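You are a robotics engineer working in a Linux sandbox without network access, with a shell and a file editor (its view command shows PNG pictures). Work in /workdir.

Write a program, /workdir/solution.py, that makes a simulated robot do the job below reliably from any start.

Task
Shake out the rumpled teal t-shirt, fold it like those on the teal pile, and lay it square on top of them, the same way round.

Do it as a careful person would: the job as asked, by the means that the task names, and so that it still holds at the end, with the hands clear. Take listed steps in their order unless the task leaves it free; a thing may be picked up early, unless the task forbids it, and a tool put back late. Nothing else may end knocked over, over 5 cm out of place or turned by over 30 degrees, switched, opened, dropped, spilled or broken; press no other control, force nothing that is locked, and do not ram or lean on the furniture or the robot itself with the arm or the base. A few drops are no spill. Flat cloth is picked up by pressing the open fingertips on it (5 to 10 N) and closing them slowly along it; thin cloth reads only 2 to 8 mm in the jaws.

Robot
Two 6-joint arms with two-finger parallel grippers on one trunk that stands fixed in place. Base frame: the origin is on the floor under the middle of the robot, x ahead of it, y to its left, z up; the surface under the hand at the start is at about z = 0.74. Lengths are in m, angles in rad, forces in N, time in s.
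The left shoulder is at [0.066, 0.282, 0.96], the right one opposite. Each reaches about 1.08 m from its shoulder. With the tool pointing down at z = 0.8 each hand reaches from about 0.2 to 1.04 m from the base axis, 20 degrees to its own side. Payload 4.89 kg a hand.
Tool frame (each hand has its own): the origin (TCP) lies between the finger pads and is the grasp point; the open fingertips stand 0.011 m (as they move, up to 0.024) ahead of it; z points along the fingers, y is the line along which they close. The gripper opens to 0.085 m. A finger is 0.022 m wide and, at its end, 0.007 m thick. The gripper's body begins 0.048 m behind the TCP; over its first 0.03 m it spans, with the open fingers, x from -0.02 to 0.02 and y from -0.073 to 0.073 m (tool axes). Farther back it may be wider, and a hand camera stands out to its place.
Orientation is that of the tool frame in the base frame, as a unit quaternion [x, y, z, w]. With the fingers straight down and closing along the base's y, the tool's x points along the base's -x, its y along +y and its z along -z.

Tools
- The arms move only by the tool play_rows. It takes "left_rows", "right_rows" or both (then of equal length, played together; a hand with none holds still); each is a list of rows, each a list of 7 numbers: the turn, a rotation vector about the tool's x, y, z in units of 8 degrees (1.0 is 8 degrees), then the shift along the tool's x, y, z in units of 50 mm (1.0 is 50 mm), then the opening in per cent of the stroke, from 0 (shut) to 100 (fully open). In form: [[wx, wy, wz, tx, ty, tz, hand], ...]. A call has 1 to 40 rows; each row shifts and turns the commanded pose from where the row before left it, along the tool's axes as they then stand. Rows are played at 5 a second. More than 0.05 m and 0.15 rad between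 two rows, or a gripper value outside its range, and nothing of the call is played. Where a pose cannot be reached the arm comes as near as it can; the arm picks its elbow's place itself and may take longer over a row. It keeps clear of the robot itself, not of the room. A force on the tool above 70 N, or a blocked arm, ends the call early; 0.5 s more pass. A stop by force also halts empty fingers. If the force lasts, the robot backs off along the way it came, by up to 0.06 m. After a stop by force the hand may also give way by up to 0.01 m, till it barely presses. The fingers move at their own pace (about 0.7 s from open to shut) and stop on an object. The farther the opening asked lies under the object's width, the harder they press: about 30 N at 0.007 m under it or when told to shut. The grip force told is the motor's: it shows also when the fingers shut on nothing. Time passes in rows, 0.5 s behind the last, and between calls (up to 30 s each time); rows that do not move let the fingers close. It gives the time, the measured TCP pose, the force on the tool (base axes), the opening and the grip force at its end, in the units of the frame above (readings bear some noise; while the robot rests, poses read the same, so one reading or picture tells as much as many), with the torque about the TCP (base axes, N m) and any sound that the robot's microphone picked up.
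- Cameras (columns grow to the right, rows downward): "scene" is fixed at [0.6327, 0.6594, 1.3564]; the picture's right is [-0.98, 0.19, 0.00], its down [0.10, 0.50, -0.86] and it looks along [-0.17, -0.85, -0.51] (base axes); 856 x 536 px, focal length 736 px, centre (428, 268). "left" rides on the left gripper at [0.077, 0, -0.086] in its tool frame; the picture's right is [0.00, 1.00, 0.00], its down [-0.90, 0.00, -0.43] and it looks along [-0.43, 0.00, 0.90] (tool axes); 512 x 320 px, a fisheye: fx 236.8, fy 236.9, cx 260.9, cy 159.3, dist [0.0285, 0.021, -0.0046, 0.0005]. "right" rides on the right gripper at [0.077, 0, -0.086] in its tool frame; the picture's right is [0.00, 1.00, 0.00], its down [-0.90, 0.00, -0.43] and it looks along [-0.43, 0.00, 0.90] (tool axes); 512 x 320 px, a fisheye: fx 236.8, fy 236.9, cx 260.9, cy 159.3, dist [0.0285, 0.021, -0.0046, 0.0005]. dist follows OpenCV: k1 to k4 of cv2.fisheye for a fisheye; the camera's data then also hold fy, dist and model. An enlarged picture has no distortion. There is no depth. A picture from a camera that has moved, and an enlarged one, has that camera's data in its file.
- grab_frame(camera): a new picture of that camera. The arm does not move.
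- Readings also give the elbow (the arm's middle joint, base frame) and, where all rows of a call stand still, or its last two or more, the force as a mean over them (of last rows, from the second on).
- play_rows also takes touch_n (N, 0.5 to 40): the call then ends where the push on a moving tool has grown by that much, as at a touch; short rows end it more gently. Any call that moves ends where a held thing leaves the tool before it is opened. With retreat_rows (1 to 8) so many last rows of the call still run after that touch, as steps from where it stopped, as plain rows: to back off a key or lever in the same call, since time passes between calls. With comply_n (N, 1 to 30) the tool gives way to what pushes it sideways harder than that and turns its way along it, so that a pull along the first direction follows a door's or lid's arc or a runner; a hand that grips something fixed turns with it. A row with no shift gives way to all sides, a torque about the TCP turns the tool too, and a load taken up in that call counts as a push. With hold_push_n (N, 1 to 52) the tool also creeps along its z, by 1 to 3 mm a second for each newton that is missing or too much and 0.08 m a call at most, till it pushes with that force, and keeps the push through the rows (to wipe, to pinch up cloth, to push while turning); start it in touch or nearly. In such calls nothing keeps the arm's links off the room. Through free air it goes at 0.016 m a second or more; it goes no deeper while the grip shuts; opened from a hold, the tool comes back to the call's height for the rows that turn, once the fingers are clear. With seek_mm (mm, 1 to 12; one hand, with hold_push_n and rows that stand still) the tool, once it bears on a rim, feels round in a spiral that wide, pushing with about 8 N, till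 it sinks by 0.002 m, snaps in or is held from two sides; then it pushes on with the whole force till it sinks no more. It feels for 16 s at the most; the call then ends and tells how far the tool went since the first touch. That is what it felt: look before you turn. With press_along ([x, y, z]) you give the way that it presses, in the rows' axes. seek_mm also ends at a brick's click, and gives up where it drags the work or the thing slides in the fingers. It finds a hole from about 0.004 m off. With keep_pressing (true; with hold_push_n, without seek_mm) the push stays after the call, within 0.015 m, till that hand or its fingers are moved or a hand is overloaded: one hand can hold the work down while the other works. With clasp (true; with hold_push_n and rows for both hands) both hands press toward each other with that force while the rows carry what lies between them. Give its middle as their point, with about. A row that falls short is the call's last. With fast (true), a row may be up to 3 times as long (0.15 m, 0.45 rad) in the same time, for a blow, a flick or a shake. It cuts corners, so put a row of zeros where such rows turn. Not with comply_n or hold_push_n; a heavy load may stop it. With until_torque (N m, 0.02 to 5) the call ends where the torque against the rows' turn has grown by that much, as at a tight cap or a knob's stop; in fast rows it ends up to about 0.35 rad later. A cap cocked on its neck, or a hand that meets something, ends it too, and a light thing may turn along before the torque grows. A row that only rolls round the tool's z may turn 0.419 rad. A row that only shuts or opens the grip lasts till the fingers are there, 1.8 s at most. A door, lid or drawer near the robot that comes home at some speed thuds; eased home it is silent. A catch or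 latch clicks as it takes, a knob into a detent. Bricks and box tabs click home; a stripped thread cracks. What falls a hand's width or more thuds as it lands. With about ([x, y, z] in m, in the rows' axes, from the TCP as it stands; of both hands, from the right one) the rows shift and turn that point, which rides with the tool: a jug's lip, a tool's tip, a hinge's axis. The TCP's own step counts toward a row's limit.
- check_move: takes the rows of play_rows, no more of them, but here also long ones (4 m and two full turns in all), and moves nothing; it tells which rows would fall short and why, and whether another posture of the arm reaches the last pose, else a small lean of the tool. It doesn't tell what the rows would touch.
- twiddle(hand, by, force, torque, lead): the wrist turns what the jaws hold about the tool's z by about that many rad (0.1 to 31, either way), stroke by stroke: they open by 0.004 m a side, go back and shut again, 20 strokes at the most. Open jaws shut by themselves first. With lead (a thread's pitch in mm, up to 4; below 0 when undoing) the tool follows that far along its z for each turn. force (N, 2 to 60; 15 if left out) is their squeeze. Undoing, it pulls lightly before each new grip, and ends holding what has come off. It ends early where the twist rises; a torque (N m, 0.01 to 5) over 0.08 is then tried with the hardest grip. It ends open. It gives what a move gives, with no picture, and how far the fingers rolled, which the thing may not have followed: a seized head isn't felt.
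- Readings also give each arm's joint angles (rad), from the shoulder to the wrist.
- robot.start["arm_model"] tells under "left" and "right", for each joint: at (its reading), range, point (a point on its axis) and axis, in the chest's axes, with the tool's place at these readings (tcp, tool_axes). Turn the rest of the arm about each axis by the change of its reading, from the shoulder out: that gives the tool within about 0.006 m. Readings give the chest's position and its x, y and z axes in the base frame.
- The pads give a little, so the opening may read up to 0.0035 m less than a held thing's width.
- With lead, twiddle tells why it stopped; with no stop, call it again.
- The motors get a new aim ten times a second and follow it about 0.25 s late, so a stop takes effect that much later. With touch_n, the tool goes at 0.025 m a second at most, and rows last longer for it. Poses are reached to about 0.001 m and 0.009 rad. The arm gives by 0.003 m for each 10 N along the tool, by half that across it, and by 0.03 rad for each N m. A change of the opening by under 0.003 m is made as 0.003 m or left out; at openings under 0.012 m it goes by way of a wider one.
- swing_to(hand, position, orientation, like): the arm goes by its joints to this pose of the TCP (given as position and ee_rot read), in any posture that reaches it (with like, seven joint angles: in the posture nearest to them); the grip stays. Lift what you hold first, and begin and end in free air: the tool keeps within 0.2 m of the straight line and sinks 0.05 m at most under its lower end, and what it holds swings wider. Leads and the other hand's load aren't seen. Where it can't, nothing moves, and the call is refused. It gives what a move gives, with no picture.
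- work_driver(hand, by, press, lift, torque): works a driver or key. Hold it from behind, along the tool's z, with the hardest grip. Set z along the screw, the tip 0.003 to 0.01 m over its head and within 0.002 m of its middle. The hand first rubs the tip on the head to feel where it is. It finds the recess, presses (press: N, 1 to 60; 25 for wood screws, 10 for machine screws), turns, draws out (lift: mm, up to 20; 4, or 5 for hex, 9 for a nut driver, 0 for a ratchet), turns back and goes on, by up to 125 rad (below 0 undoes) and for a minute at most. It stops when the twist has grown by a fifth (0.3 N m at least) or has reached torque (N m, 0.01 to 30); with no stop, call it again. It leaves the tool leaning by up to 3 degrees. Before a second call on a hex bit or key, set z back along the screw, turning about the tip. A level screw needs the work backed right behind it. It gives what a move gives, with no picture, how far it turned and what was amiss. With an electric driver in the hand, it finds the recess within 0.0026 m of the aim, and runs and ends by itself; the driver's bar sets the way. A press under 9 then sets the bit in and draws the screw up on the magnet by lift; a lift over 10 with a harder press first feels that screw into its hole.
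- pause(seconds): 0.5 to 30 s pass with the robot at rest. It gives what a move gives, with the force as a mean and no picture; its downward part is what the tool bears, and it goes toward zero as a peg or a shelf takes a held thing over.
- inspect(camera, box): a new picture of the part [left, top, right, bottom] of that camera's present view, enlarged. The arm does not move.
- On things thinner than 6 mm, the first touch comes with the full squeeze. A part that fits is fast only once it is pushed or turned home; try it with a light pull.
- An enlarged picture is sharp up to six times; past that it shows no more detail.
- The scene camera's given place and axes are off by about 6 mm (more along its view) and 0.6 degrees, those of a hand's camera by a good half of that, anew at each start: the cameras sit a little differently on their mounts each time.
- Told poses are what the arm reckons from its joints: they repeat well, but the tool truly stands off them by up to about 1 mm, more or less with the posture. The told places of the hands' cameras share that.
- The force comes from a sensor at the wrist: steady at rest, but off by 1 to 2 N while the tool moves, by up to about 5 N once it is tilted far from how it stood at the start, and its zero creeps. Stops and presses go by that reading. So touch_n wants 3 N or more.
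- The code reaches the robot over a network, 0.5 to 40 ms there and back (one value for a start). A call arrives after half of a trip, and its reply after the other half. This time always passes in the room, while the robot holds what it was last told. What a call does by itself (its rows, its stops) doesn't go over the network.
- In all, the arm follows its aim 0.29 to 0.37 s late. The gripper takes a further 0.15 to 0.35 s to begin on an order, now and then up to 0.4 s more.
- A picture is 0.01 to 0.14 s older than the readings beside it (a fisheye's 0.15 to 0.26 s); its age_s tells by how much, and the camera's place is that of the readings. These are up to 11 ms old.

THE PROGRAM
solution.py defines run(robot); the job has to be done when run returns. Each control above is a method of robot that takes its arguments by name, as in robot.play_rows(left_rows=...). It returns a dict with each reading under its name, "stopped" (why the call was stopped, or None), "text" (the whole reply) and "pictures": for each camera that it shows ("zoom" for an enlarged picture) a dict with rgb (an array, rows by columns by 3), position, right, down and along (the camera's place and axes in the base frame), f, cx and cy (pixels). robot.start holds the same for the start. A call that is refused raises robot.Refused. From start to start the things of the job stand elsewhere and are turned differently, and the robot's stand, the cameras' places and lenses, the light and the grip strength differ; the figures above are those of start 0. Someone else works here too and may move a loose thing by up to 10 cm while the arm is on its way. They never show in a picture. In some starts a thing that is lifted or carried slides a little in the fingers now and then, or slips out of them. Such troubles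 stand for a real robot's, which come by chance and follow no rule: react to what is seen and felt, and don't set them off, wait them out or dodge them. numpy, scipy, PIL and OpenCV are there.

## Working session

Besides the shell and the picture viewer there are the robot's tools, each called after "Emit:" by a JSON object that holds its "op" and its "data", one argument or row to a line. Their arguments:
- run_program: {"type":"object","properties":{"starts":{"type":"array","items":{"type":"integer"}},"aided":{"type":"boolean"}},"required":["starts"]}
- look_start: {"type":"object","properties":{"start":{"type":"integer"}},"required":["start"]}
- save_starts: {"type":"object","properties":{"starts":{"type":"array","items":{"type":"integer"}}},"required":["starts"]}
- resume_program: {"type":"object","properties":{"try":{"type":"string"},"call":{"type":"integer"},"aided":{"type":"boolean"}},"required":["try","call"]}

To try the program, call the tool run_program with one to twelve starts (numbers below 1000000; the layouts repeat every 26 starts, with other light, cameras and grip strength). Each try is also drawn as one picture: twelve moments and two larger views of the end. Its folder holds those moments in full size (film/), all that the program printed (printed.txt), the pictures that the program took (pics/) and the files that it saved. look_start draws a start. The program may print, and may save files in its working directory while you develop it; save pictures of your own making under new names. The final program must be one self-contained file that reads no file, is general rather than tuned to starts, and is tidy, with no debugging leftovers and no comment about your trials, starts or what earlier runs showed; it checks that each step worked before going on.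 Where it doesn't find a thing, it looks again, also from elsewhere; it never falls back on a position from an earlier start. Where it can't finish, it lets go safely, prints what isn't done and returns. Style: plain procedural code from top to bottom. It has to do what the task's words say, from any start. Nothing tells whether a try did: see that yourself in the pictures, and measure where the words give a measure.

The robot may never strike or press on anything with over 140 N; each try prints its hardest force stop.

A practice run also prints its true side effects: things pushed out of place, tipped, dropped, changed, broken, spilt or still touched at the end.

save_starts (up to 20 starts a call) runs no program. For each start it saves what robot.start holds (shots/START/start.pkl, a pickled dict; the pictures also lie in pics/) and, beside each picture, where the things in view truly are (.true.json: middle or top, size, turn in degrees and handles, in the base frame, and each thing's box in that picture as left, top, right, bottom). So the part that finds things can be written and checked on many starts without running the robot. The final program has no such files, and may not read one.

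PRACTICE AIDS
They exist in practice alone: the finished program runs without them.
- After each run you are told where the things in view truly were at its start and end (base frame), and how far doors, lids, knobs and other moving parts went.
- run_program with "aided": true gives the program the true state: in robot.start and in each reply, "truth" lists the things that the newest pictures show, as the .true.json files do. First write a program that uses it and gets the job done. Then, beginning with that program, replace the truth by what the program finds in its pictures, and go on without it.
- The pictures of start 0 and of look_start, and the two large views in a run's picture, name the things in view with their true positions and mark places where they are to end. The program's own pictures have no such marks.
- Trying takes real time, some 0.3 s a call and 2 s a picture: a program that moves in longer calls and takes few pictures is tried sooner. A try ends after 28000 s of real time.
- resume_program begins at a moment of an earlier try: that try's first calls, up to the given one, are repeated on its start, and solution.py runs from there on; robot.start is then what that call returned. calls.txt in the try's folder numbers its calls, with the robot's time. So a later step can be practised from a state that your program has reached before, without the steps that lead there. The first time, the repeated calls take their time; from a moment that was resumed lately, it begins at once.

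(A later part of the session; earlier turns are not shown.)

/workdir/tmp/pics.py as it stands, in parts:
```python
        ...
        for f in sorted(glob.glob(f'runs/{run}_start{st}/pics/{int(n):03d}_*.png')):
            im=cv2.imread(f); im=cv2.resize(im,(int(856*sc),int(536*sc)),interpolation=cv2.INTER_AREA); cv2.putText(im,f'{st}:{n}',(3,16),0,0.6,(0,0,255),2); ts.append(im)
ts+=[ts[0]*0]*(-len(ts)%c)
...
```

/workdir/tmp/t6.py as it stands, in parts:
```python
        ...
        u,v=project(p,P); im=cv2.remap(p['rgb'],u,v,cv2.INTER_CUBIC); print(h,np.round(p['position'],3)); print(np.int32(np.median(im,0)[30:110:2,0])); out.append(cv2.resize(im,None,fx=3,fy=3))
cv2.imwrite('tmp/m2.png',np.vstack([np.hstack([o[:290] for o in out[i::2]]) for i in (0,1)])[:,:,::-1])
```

View /workdir/tmp/m1.png

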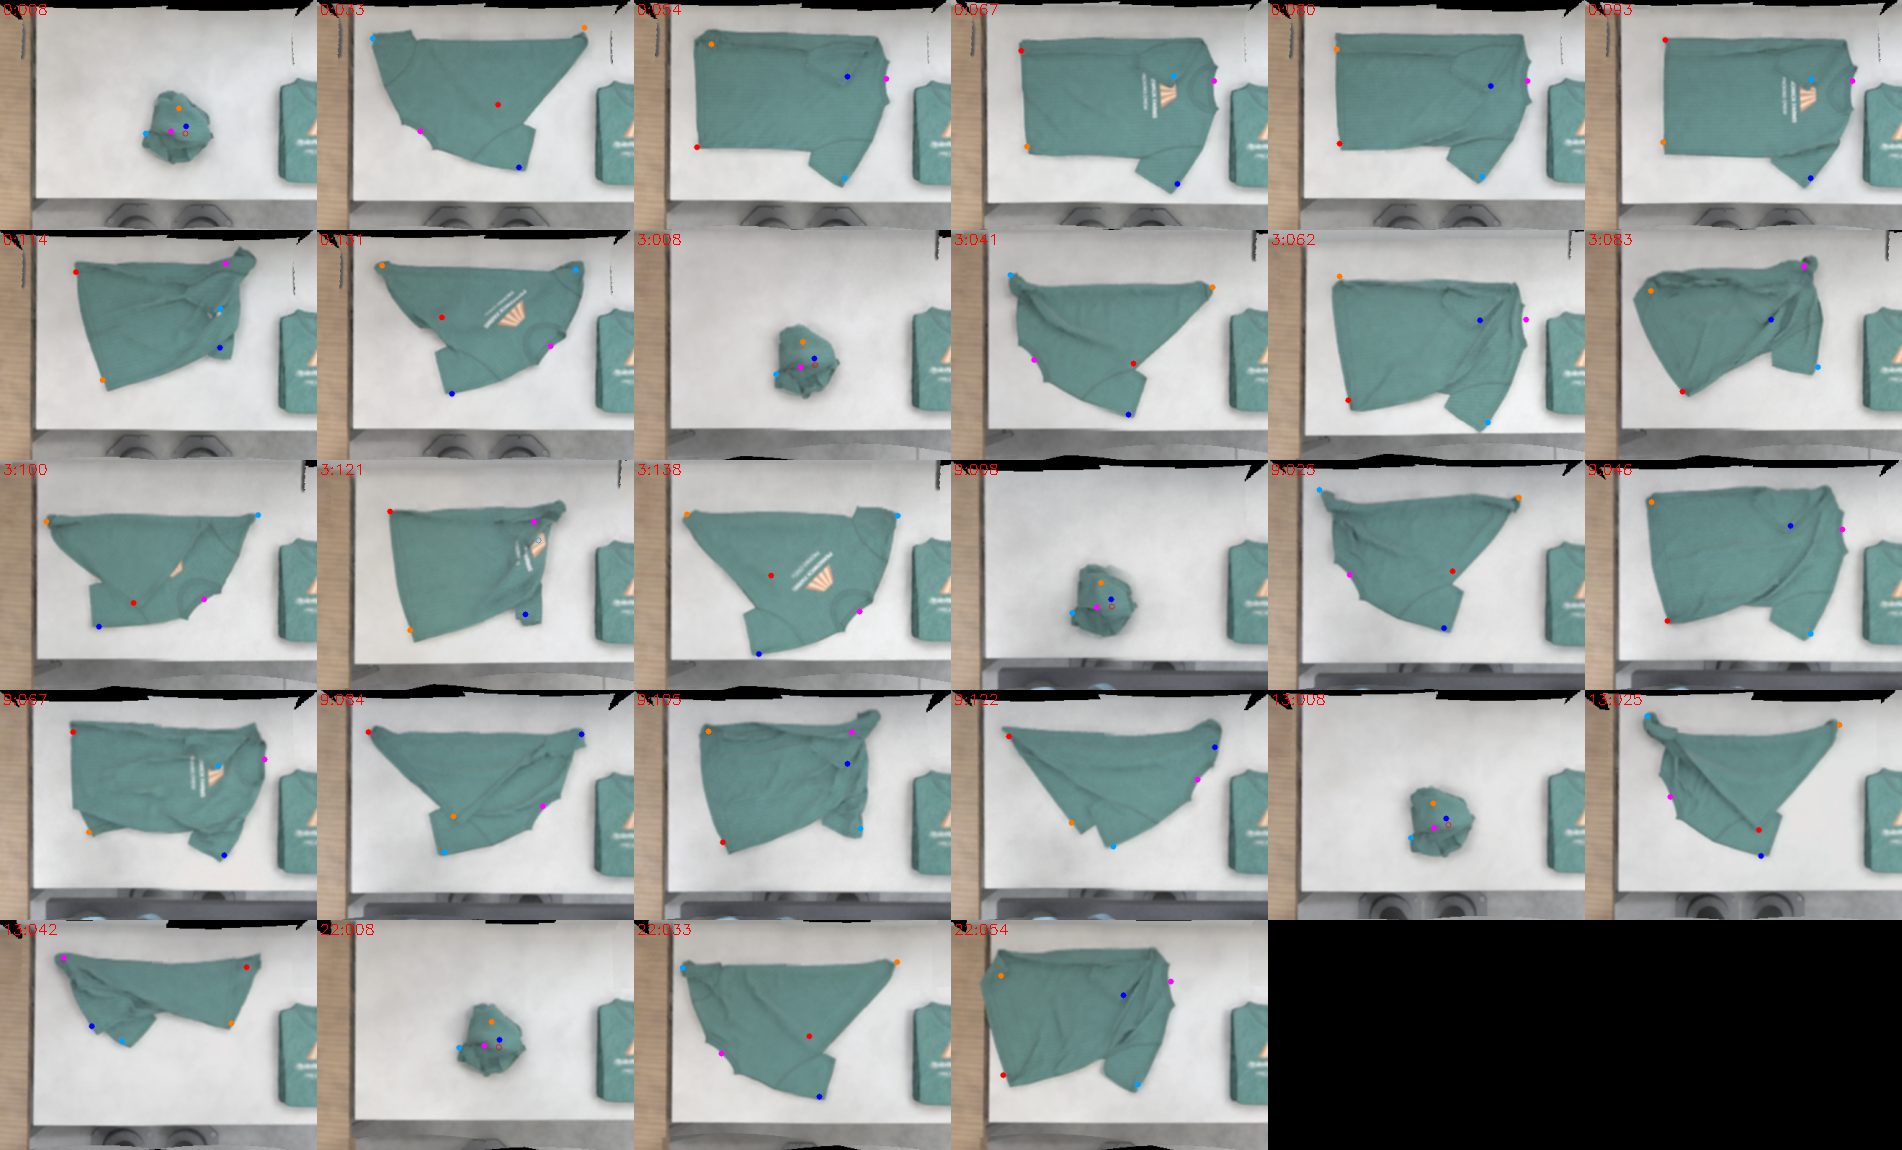

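```bash
cd /workdir && for s in 0 3 9 22; do echo "## $s"; grep -A16 "== spread_by_shoulders" runs/019_start$s/log.txt | grep -E "pinch \{|yaws|  T |^==" | cut -c1-190 | awk '/^==/{if(l)print l; l=$0; next}{l=l"\n"$0}END{print l}' | grep -B1 -A6 "pinch {'left.*right" | grep -v "^--" | head -40; done; ls runs/019_start3/*.pkl runs/019_start0/*.pkl runs/019_start9/*.pkl runs/019_start22/*.pkl | cut -c10- | tr '\n' ' '
```

```text
## 0
== spread_by_shoulders 34 []
   pinch {'left': ([0.74, 0.369], -41), 'right': ([0.539, 0.119], -41)}
   yaws [49, 49]
      T 41 [[0.595, 0.382, 0.742], [0.474, 0.027, 0.741], [0.876, -0.244, 0.844], [0.998, 0.219, 0.747]] [0.884, -0.037, 0.875] 0.59
   pinch {'left': ([0.465, 0.002], 49)}
   yaws [-41, 90]
== spread_by_shoulders 94 []
   pinch {'left': ([0.612, -0.258], 89), 'right': ([0.911, -0.28], 89)}
   yaws [-1, -1]
      T 101 [[0.43, 0.014, 0.742], [0.641, 0.34, 0.753], [0.994, 0.164, 0.758], [0.934, -0.184, 0.787]] [0.872, -0.085, 0.918] 0.59
   pinch {'left': ([0.42, -0.018], 25)}
   yaws [-65, -90]
== spread_by_shoulders 132 []
   pinch {'left': ([0.582, -0.04], 46), 'right': ([0.807, -0.268], 46)}
   yaws [-44, -44]
## 3
== spread_by_shoulders 42 []
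   pinch {'left': ([0.809, 0.501], -51), 'right': ([0.617, 0.324], -51)}
   yaws [39, 39]
      T 49 [[0.64, 0.37, 0.742], [0.576, 0.008, 0.742], [0.976, -0.163, 0.874], [1.109, 0.163, 0.752]] [0.98, -0.046, 0.91] 0.53
   pinch {'left': ([0.552, -0.008], 39)}
   yaws [-51, 90]
== spread_by_shoulders 63 []
   pinch {'left': ([0.692, -0.128], 92), 'right': ([0.963, -0.141], 92)}
   yaws [2, 2]
      T 70 [[0.781, 0.314, 0.742], [0.619, 0.114, 0.746], [0.974, -0.178, 0.784], [0.98, 0.108, 0.764]] [0.912, -0.102, 1.001] 0.43
   pinch {'left': ([0.572, 0.07], 49)}
   yaws [-41, -90]
== spread_by_shoulders 101 []
   pinch {'left': ([0.625, 0.179], 37), 'right': ([0.818, -0.076], 37)}
   yaws [-53, -53]
      T 108 [[0.515, -0.006, 0.742], [0.701, 0.294, 0.742], [1.014, 0.152, 0.763], [0.974, -0.232, 0.878]] [0.907, -0.087, 0.921] 0.55
   pinch {'left': ([0.52, -0.025], 28)}
   yaws [-62, -90]
== spread_by_shoulders 139 []
   pinch {'left': ([0.556, 0.1], 44), 'right': ([0.78, -0.129], 44)}
   yaws [-47, -47]
## 9
== spread_by_shoulders 26 []
   pinch {'left': ([0.57, 0.493], -52), 'right': ([0.364, 0.318], -52)}
   yaws [38, 38]
      T 33 [[0.471, 0.354, 0.754], [0.337, 0.028, 0.742], [0.723, -0.18, 0.911], [0.86, 0.098, 0.75]] [0.73, -0.059, 0.967] 0.47
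   pinch {'left': ([0.318, 0.007], 32)}
   yaws [-58, 90]
== spread_by_shoulders 47 []
   pinch {'left': ([0.765, -0.139], 95), 'right': ([0.475, -0.148], 95)}
   yaws [5, 5]
      T 54 [[0.335, 0.03, 0.754], [0.511, 0.289, 0.748], [0.753, 0.15, 0.765], [0.733, -0.16, 0.948]] [0.677, -0.046, 0.981] 0.46
   pinch {'left': ([0.318, -0.018], 24)}
   yaws [-66, 90]
== spread_by_shoulders 85 []
   pinch {'left': ([0.371, 0.072], 47), 'right': ([0.605, -0.146], 47)}
   yaws [-43, -43]
      T 92 [[0.55, 0.296, 0.742], [0.365, -0.008, 0.743], [0.735, -0.14, 0.909], [0.749, 0.126, 0.765]] [0.647, -0.095, 0.996] 0.43
   pinch {'left': ([0.34, -0.018], 25)}
   yaws [-65, -90]
== spread_by_shoulders 123 []
   pinch {'left': ([0.454, -0.027], 57), 'right': ([0.719, -0.206], 57)}
   yaws [-32, -32]
      T 130 [[0.53, 0.35, 0.742], [0.336, -0.011, 0.752], [0.698, -0.244, 0.941], [0.738, 0.1, 0.761]] [0.661, -0.075, 0.984] 0.45
   pinch {'left': ([0.338, -0.025], 22)}
## 22
== spread_by_shoulders 34 []
   pinch {'left': ([0.811, 0.163], -46), 'right': ([0.579, -0.058], -46)}
   yaws [44, 45]
      T 41 [[0.689, 0.159, 0.749], [0.517, -0.167, 0.742], [0.913, -0.463, 0.84], [1.012, -0.031, 0.757]] [0.921, -0.263, 0.887] 0.56
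   pinch {'left': ([0.552, -0.225], 31)}
   yaws [-59, 90]
== spread_by_shoulders 55 []
   pinch {'left': ([0.756, -0.36], 95), 'right': ([1.017, -0.351], 95)}
      T 58 [[0.606, 0.203, 0.742], [0.949, 0.21, 0.746], [0.882, -0.215, 0.754], [0.573, -0.265, 0.75]] [0.931, -0.379, 0.742] 0.79
== spread_by_shoulders 59 []
   pinch {'left': ([0.765, -0.361], 96), 'right': ([1.026, -0.356], 96)}
      T 62 [[0.606, 0.203, 0.742], [0.949, 0.21, 0.746], [0.882, -0.215, 0.754], [0.573, -0.265, 0.75]] [0.931, -0.379, 0.742] 0.79
== spread_by_shoulders 63 []
   pinch {'left': ([0.764, -0.36], 95), 'right': ([1.025, -0.353], 95)}
      T 66 [[0.606, 0.203, 0.742], [0.949, 0.21, 0.746], [0.882, -0.215, 0.754], [0.573, -0.265, 0.75]] [0.931, -0.379, 0.742] 0.79
== spread_by_shoulders 67 []
   pinch {'left': ([0.765, -0.361], 95), 'right': ([1.025, -0.351], 95)}
      T 70 [[0.606, 0.203, 0.742], [0.949, 0.21, 0.746], [0.882, -0.215, 0.754], [0.573, -0.265, 0.75]] [0.931, -0.379, 0.742] 0.79
== spread_by_shoulders 71 []
   pinch {'left': ([0.765, -0.363], 95), 'right': ([1.025, -0.356], 95)}
      T 74 [[0.606, 0.203, 0.742], [0.949, 0.21, 0.746], [0.882, -0.215, 0.754], [0.573, -0.265, 0.75]] [0.931, -0.379, 0.742] 0.79
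== spread_by_shoulders 75 []
   pinch {'left': ([0.765, -0.363], 95), 'right': ([1.025, -0.355], 95)}
      T 78 [[0.606, 0.203, 0.742], [0.949, 0.21, 0.746], [0.882, -0.215, 0.754], [0.573, -0.265, 0.75]] [0.931, -0.379, 0.742] 0.79
== spread_by_shoulders 79 []
   pinch {'left': ([0.765, -0.363], 95), 'right': ([1.025, -0.351], 95)}
      T 82 [[0.606, 0.203, 0.742], [0.949, 0.21, 0.746], [0.882, -0.215, 0.754], [0.573, -0.265, 0.75]] [0.931, -0.379, 0.742] 0.79
== spread_by_shoulders 83 []
   pinch {'left': ([0.765, -0.361], 95), 'right': ([1.025, -0.355], 95)}
      T 86 [[0.606, 0.203, 0.742], [0.949, 0.21, 0.746], [0.882, -0.215, 0.754], [0.573, -0.265, 0.75]] [0.931, -0.379, 0.742] 0.79
== spread_by_shoulders 87 []
   pinch {'left': ([0.764, -0.36], 95), 'right': ([1.025, -0.35], 95)}
      T 90 [[0.606, 0.203, 0.742], [0.949, 0.21, 0.746], [0.882, -0.215, 0.754], [0.573, -0.265, 0.75]] [0.931, -0.379, 0.742] 0.79
== spread_by_shoulders 91 []
   pinch {'left': ([0.765, -0.361], 95), 'right': ([1.025, -0.355], 95)}
      T 94 [[0.606, 0.203, 0.742], [0.949, 0.21, 0.746], [0.882, -0.215, 0.754], [0.573, -0.265, 0.75]] [0.931, -0.379, 0.742] 0.79
== spread_by_shoulders 95 []
   pinch {'left': ([0.766, -0.361], 95), 'right': ([1.026, -0.351], 95)}
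      T 98 [[0.606, 0.203, 0.742], [0.949, 0.21, 0.746], [0.882, -0.215, 0.754], [0.573, -0.265, 0.75]] [0.931, -0.379, 0.742] 0.79
== spread_by_shoulders 99 []
start0/003_look.pkl start0/005_look.pkl start0/008_look.pkl start0/014_look.pkl start0/016_look.pkl start0/022_look.pkl start0/033_look.pkl start0/041_look.pkl start0/054_look.pkl start0/067_look.pkl start0/080_look.pkl start0/093_look.pkl start0/101_look.pkl start0/114_look.pkl start0/120_look.pkl start0/131_look.pkl start22/003_look.pkl start22/005_look.pkl start22/008_look.pkl start22/014_look.pkl start22/016_look.pkl start22/022_look.pkl start22/033_look.pkl start22/041_look.pkl start22/054_look.pkl start22/058_look.pkl start22/062_look.pkl start22/066_look.pkl start22/070_look.pkl start22/074_look.pkl start22/078_look.pkl start22/082_look.pkl start22/086_look.pkl start22/090_look.pkl start22/094_look.pkl start22/098_look.pkl start22/102_look.pkl start22/106_look.pkl start22/110_look.pkl start22/114_look.pkl start22/118_look.pkl start22/122_look.pkl start22/126_look.pkl start22/130_look.pkl start22/134_look.pkl start22/138_look.pkl start3/003_look.pkl start3/005_look.pkl start3/008_look.pkl start3/012_look.pkl start3/016_look.pkl start3/020_look.pkl start3/024_look.pkl start3/030_look.pkl start3/041_look.pkl start3/049_look.pkl start3/062_look.pkl start3/070_look.pkl start3/083_look.pkl start3/089_look.pkl start3/100_look.pkl start3/108_look.pkl start3/121_look.pkl start3/127_look.pkl start3/138_look.pkl start9/003_look.pkl start9/005_look.pkl start9/008_look.pkl start9/014_look.pkl start9/025_look.pkl start9/033_look.pkl start9/046_look.pkl start9/054_look.pkl start9/067_look.pkl start9/073_look.pkl start9/084_look.pkl start9/092_look.pkl start9/105_look.pkl start9/111_look.pkl start9/122_look.pkl start9/130_look.pkl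 
```

```bash
cd /workdir && cat > tmp/snap.py <<'EOF'
"""snap.py SCALE COLS run:start:lo-hi[:cam]  -> tmp/m2.png ; picture numbers as in pics/"""
import sys,cv2,numpy as np,glob,os
sc=float(sys.argv[1]); c=int(sys.argv[2]); ts=[]
for a in sys.argv[3:]:
    run,st,rng,*cam=a.split(':'); cam=cam[0] if cam else 'scene'
    want=set()
    for r in rng.split(','):
        lo,hi=(r.split('-')*2)[:2] if '-' not in r else r.split('-'); want|=set(range(int(lo),int(hi)+1))
    for f in sorted(glob.glob(f'runs/{run}_start{st}/pics/*_{cam}.png')):
        n=int(os.path.basename(f).split('_')[0])
        if n in want:
            im=cv2.imread(f); im=cv2.resize(im,(int(856*sc),int(536*sc)),interpolation=cv2.INTER_AREA); cv2.putText(im,f'{st}:{n}',(3,16),0,0.6,(0,0,255),2); ts.append(im)
ts+=[ts[0]*0]*(-len(ts)%c)
cv2.imwrite('tmp/m2.png',np.vstack([np.hstack(ts[i:i+c]) for i in range(0,len(ts),c)]))
EOF
ls runs/019_start3/pics/*scene.png | cut -c22-24 | tr '\n' ' '; sed -n '/== spread_by_shoulders 101/,/-> spread/p' runs/019_start3/log.txt | cut -c1-200;  python3 tmp/sh.py 0.72 5 019:0:41:101 019:3:49:70:108 019:9:33:54:92:130 019:22:41
```

```text
000 010 014 018 022 026 039 041 046 065 067 072 091 093 098 110 112 117 134 136 141 153 155 160 == spread_by_shoulders 101 []
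   pinch {'left': ([0.625, 0.179], 37), 'right': ([0.818, -0.076], 37)}
102 pinch<spread_by_shoulders[4] t=168.8 R1574 | l [0.632, 0.182, 0.832] F[-0.4, 0.3, 0.5] w0.0452 | r [0.824, -0.07, 0.832] F[0.8, -0.1, -0.3] w0.0452
103 pinch<spread_by_shoulders[10] t=172.5 R1600 | l [0.645, 0.195, 0.766] F[-0.5, -0.4, 5.3] w0.0024 | r [0.839, -0.061, 0.766] F[0.2, -1.0, 3.4] w0.0024
   yaws [-53, -53]
104 hang<spread_by_shoulders[10] t=175.4 R1628 | l [0.479, 0.359, 1.431] F[0.4, -0.6, -0.8] w0.0024 | r [0.478, 0.035, 1.43] F[0.2, -1.2, 0.7] w0.0024
105 shake<spread_by_shoulders[11] t=178.4 R1651 | l [0.482, 0.36, 1.433] F[1.0, -0.4, -1.0] w0.0024 | r [0.481, 0.036, 1.432] F[0.6, -0.3, 0.6] w0.0024
106 spread_by_shoulders<next_step[10] t=181.5 R1678 | l [0.958, 0.358, 1.069] F[0.8, -0.7, -0.5] w0.0024 | r [0.954, 0.034, 1.066] F[0.1, -0.7, 2.3] w0.0024
107 spread_by_shoulders<next_step[10] t=185.8 R1711 | l [0.6, 0.152, 1.321] F[0.1, -0.3, 0.2] w0.0853 | r [0.928, -0.161, 1.068] F[0.4, -0.2, 1.2] w0.0024
      T 108 [[0.515, -0.006, 0.742], [0.701, 0.294, 0.742], [1.014, 0.152, 0.763], [0.974, -0.232, 0.878]] [0.907, -0.087, 0.921] 0.55
   pinch {'left': ([0.52, -0.025], 28)}
109 pinch<spread_by_shoulders[4] t=187.5 R1727 | l [0.529, -0.023, 0.832] F[0.6, 0.4, 0.5] w0.0504 | r [0.928, -0.161, 1.068] F[0.6, -0.1, 1.1] w0.0024
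110 pinch<spread_by_shoulders[10] t=191.2 R1756 | l [0.547, -0.011, 0.766] F[-1.3, -0.7, 5.0] w0.0032 | r [0.928, -0.162, 1.069] F[0.3, 0.1, 1.3] w0.0024
   yaws [-62, -90]
111 hang<spread_by_shoulders[13] t=194.6 R1783 | l [0.334, 0.437, 1.364] F[0.1, -0.6, -1.0] w0.0032 | r [0.333, -0.08, 1.362] F[0.7, 0.5, 0.8] w0.0024
112 shake<spread_by_shoulders[11] t=197.6 R1808 | l [0.334, 0.441, 1.363] F[0.8, -0.3, -0.3] w0.0032 | r [0.334, -0.079, 1.363] F[1.3, 0.0, 0.9] w0.0024
113 tighten<spread_by_shoulders[0] t=198.6 R1817 | l [0.334, 0.441, 1.363] F[0.6, -0.2, -0.3] w0.0032 | r [0.334, -0.079, 1.363] F[1.1, 0.1, 0.8] w0.0024
114 tighten<spread_by_shoulders[18] t=202.0 R1849 | l [0.334, 0.488, 1.363] F[0.4, -3.5, -0.7] w0.0032 | r [0.334, -0.125, 1.364] F[0.8, 3.4, 0.2] w0.0024
      STOP stopped in row 14 (left hand): the force on the tool changed by as much as was asked; the commanded pose now l
   tighten 0.6092996846064725
116 lay_away<spread_by_shoulders[15] t=205.9 R1893 | l [0.998, 0.484, 0.774] F[0.1, -3.0, 1.8] w0.0032 | r [0.998, -0.128, 0.775] F[0.4, 2.9, 3.5] w0.0024
118 release<lay_away[7] t=208.8 R1922 | l [0.998, 0.522, 0.854] F[0.7, 0.1, -0.9] w0.0252 | r [0.998, -0.164, 0.854] F[0.9, -0.5, 2.5] w0.0256
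-> spread
```

View /workdir/tmp/m1.png

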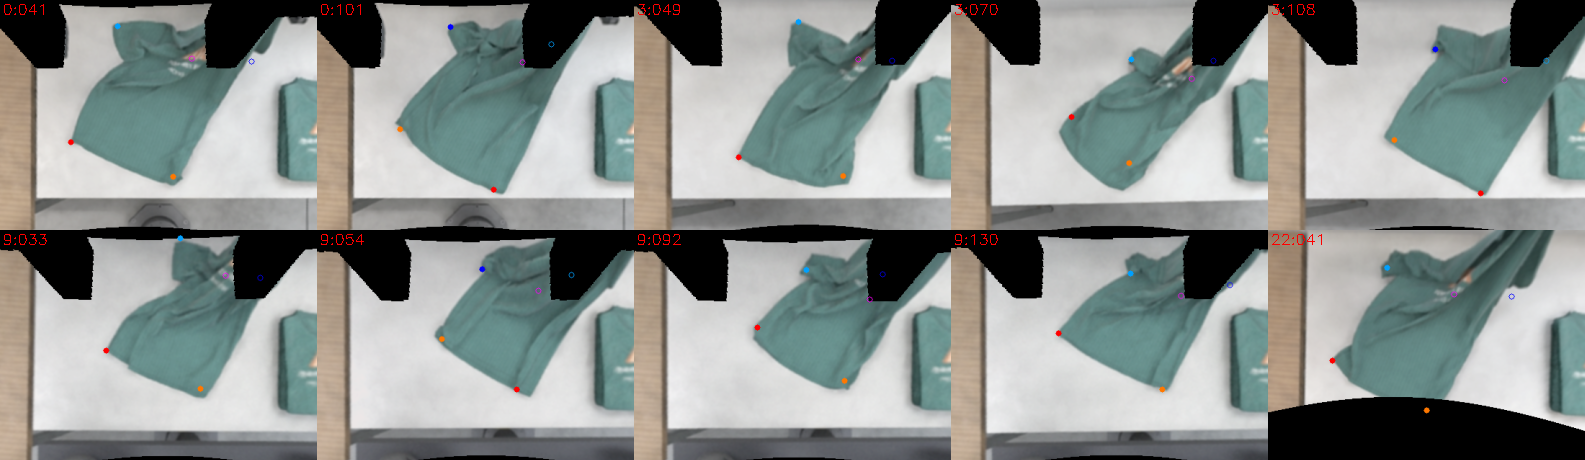

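```bash
cd /workdir && for s in 0 9 22; do ls runs/019_start$s/pics/*scene.png | sed 's/.*pics.//; s/_scene.png//' | tr '\n' ' '; echo; done; grep -n "" runs/019_start0/calls.txt | sed -n 50,100p | cut -c1-70 | grep scene
```

```text
000 010 034 036 042 061 063 068 075 077 082 089 091 096 103 105 110 127 129 134 145 147 152 
000 009 023 025 031 051 053 058 077 079 084 096 098 103 120 122 127 138 140 145 
000 010 034 036 042 061 063 068 072 076 080 084 088 092 096 100 104 108 112 116 120 124 128 132 136 140 144 148 152 
```

```bash
cd /workdir && python3 tmp/snap.py 0.55 4 019:0:61,63,75,77,89,91,103,105 019:3:65,67 019:9:51,53 019:22:61,63 019:9:77,79
```

```text
(no output)
```

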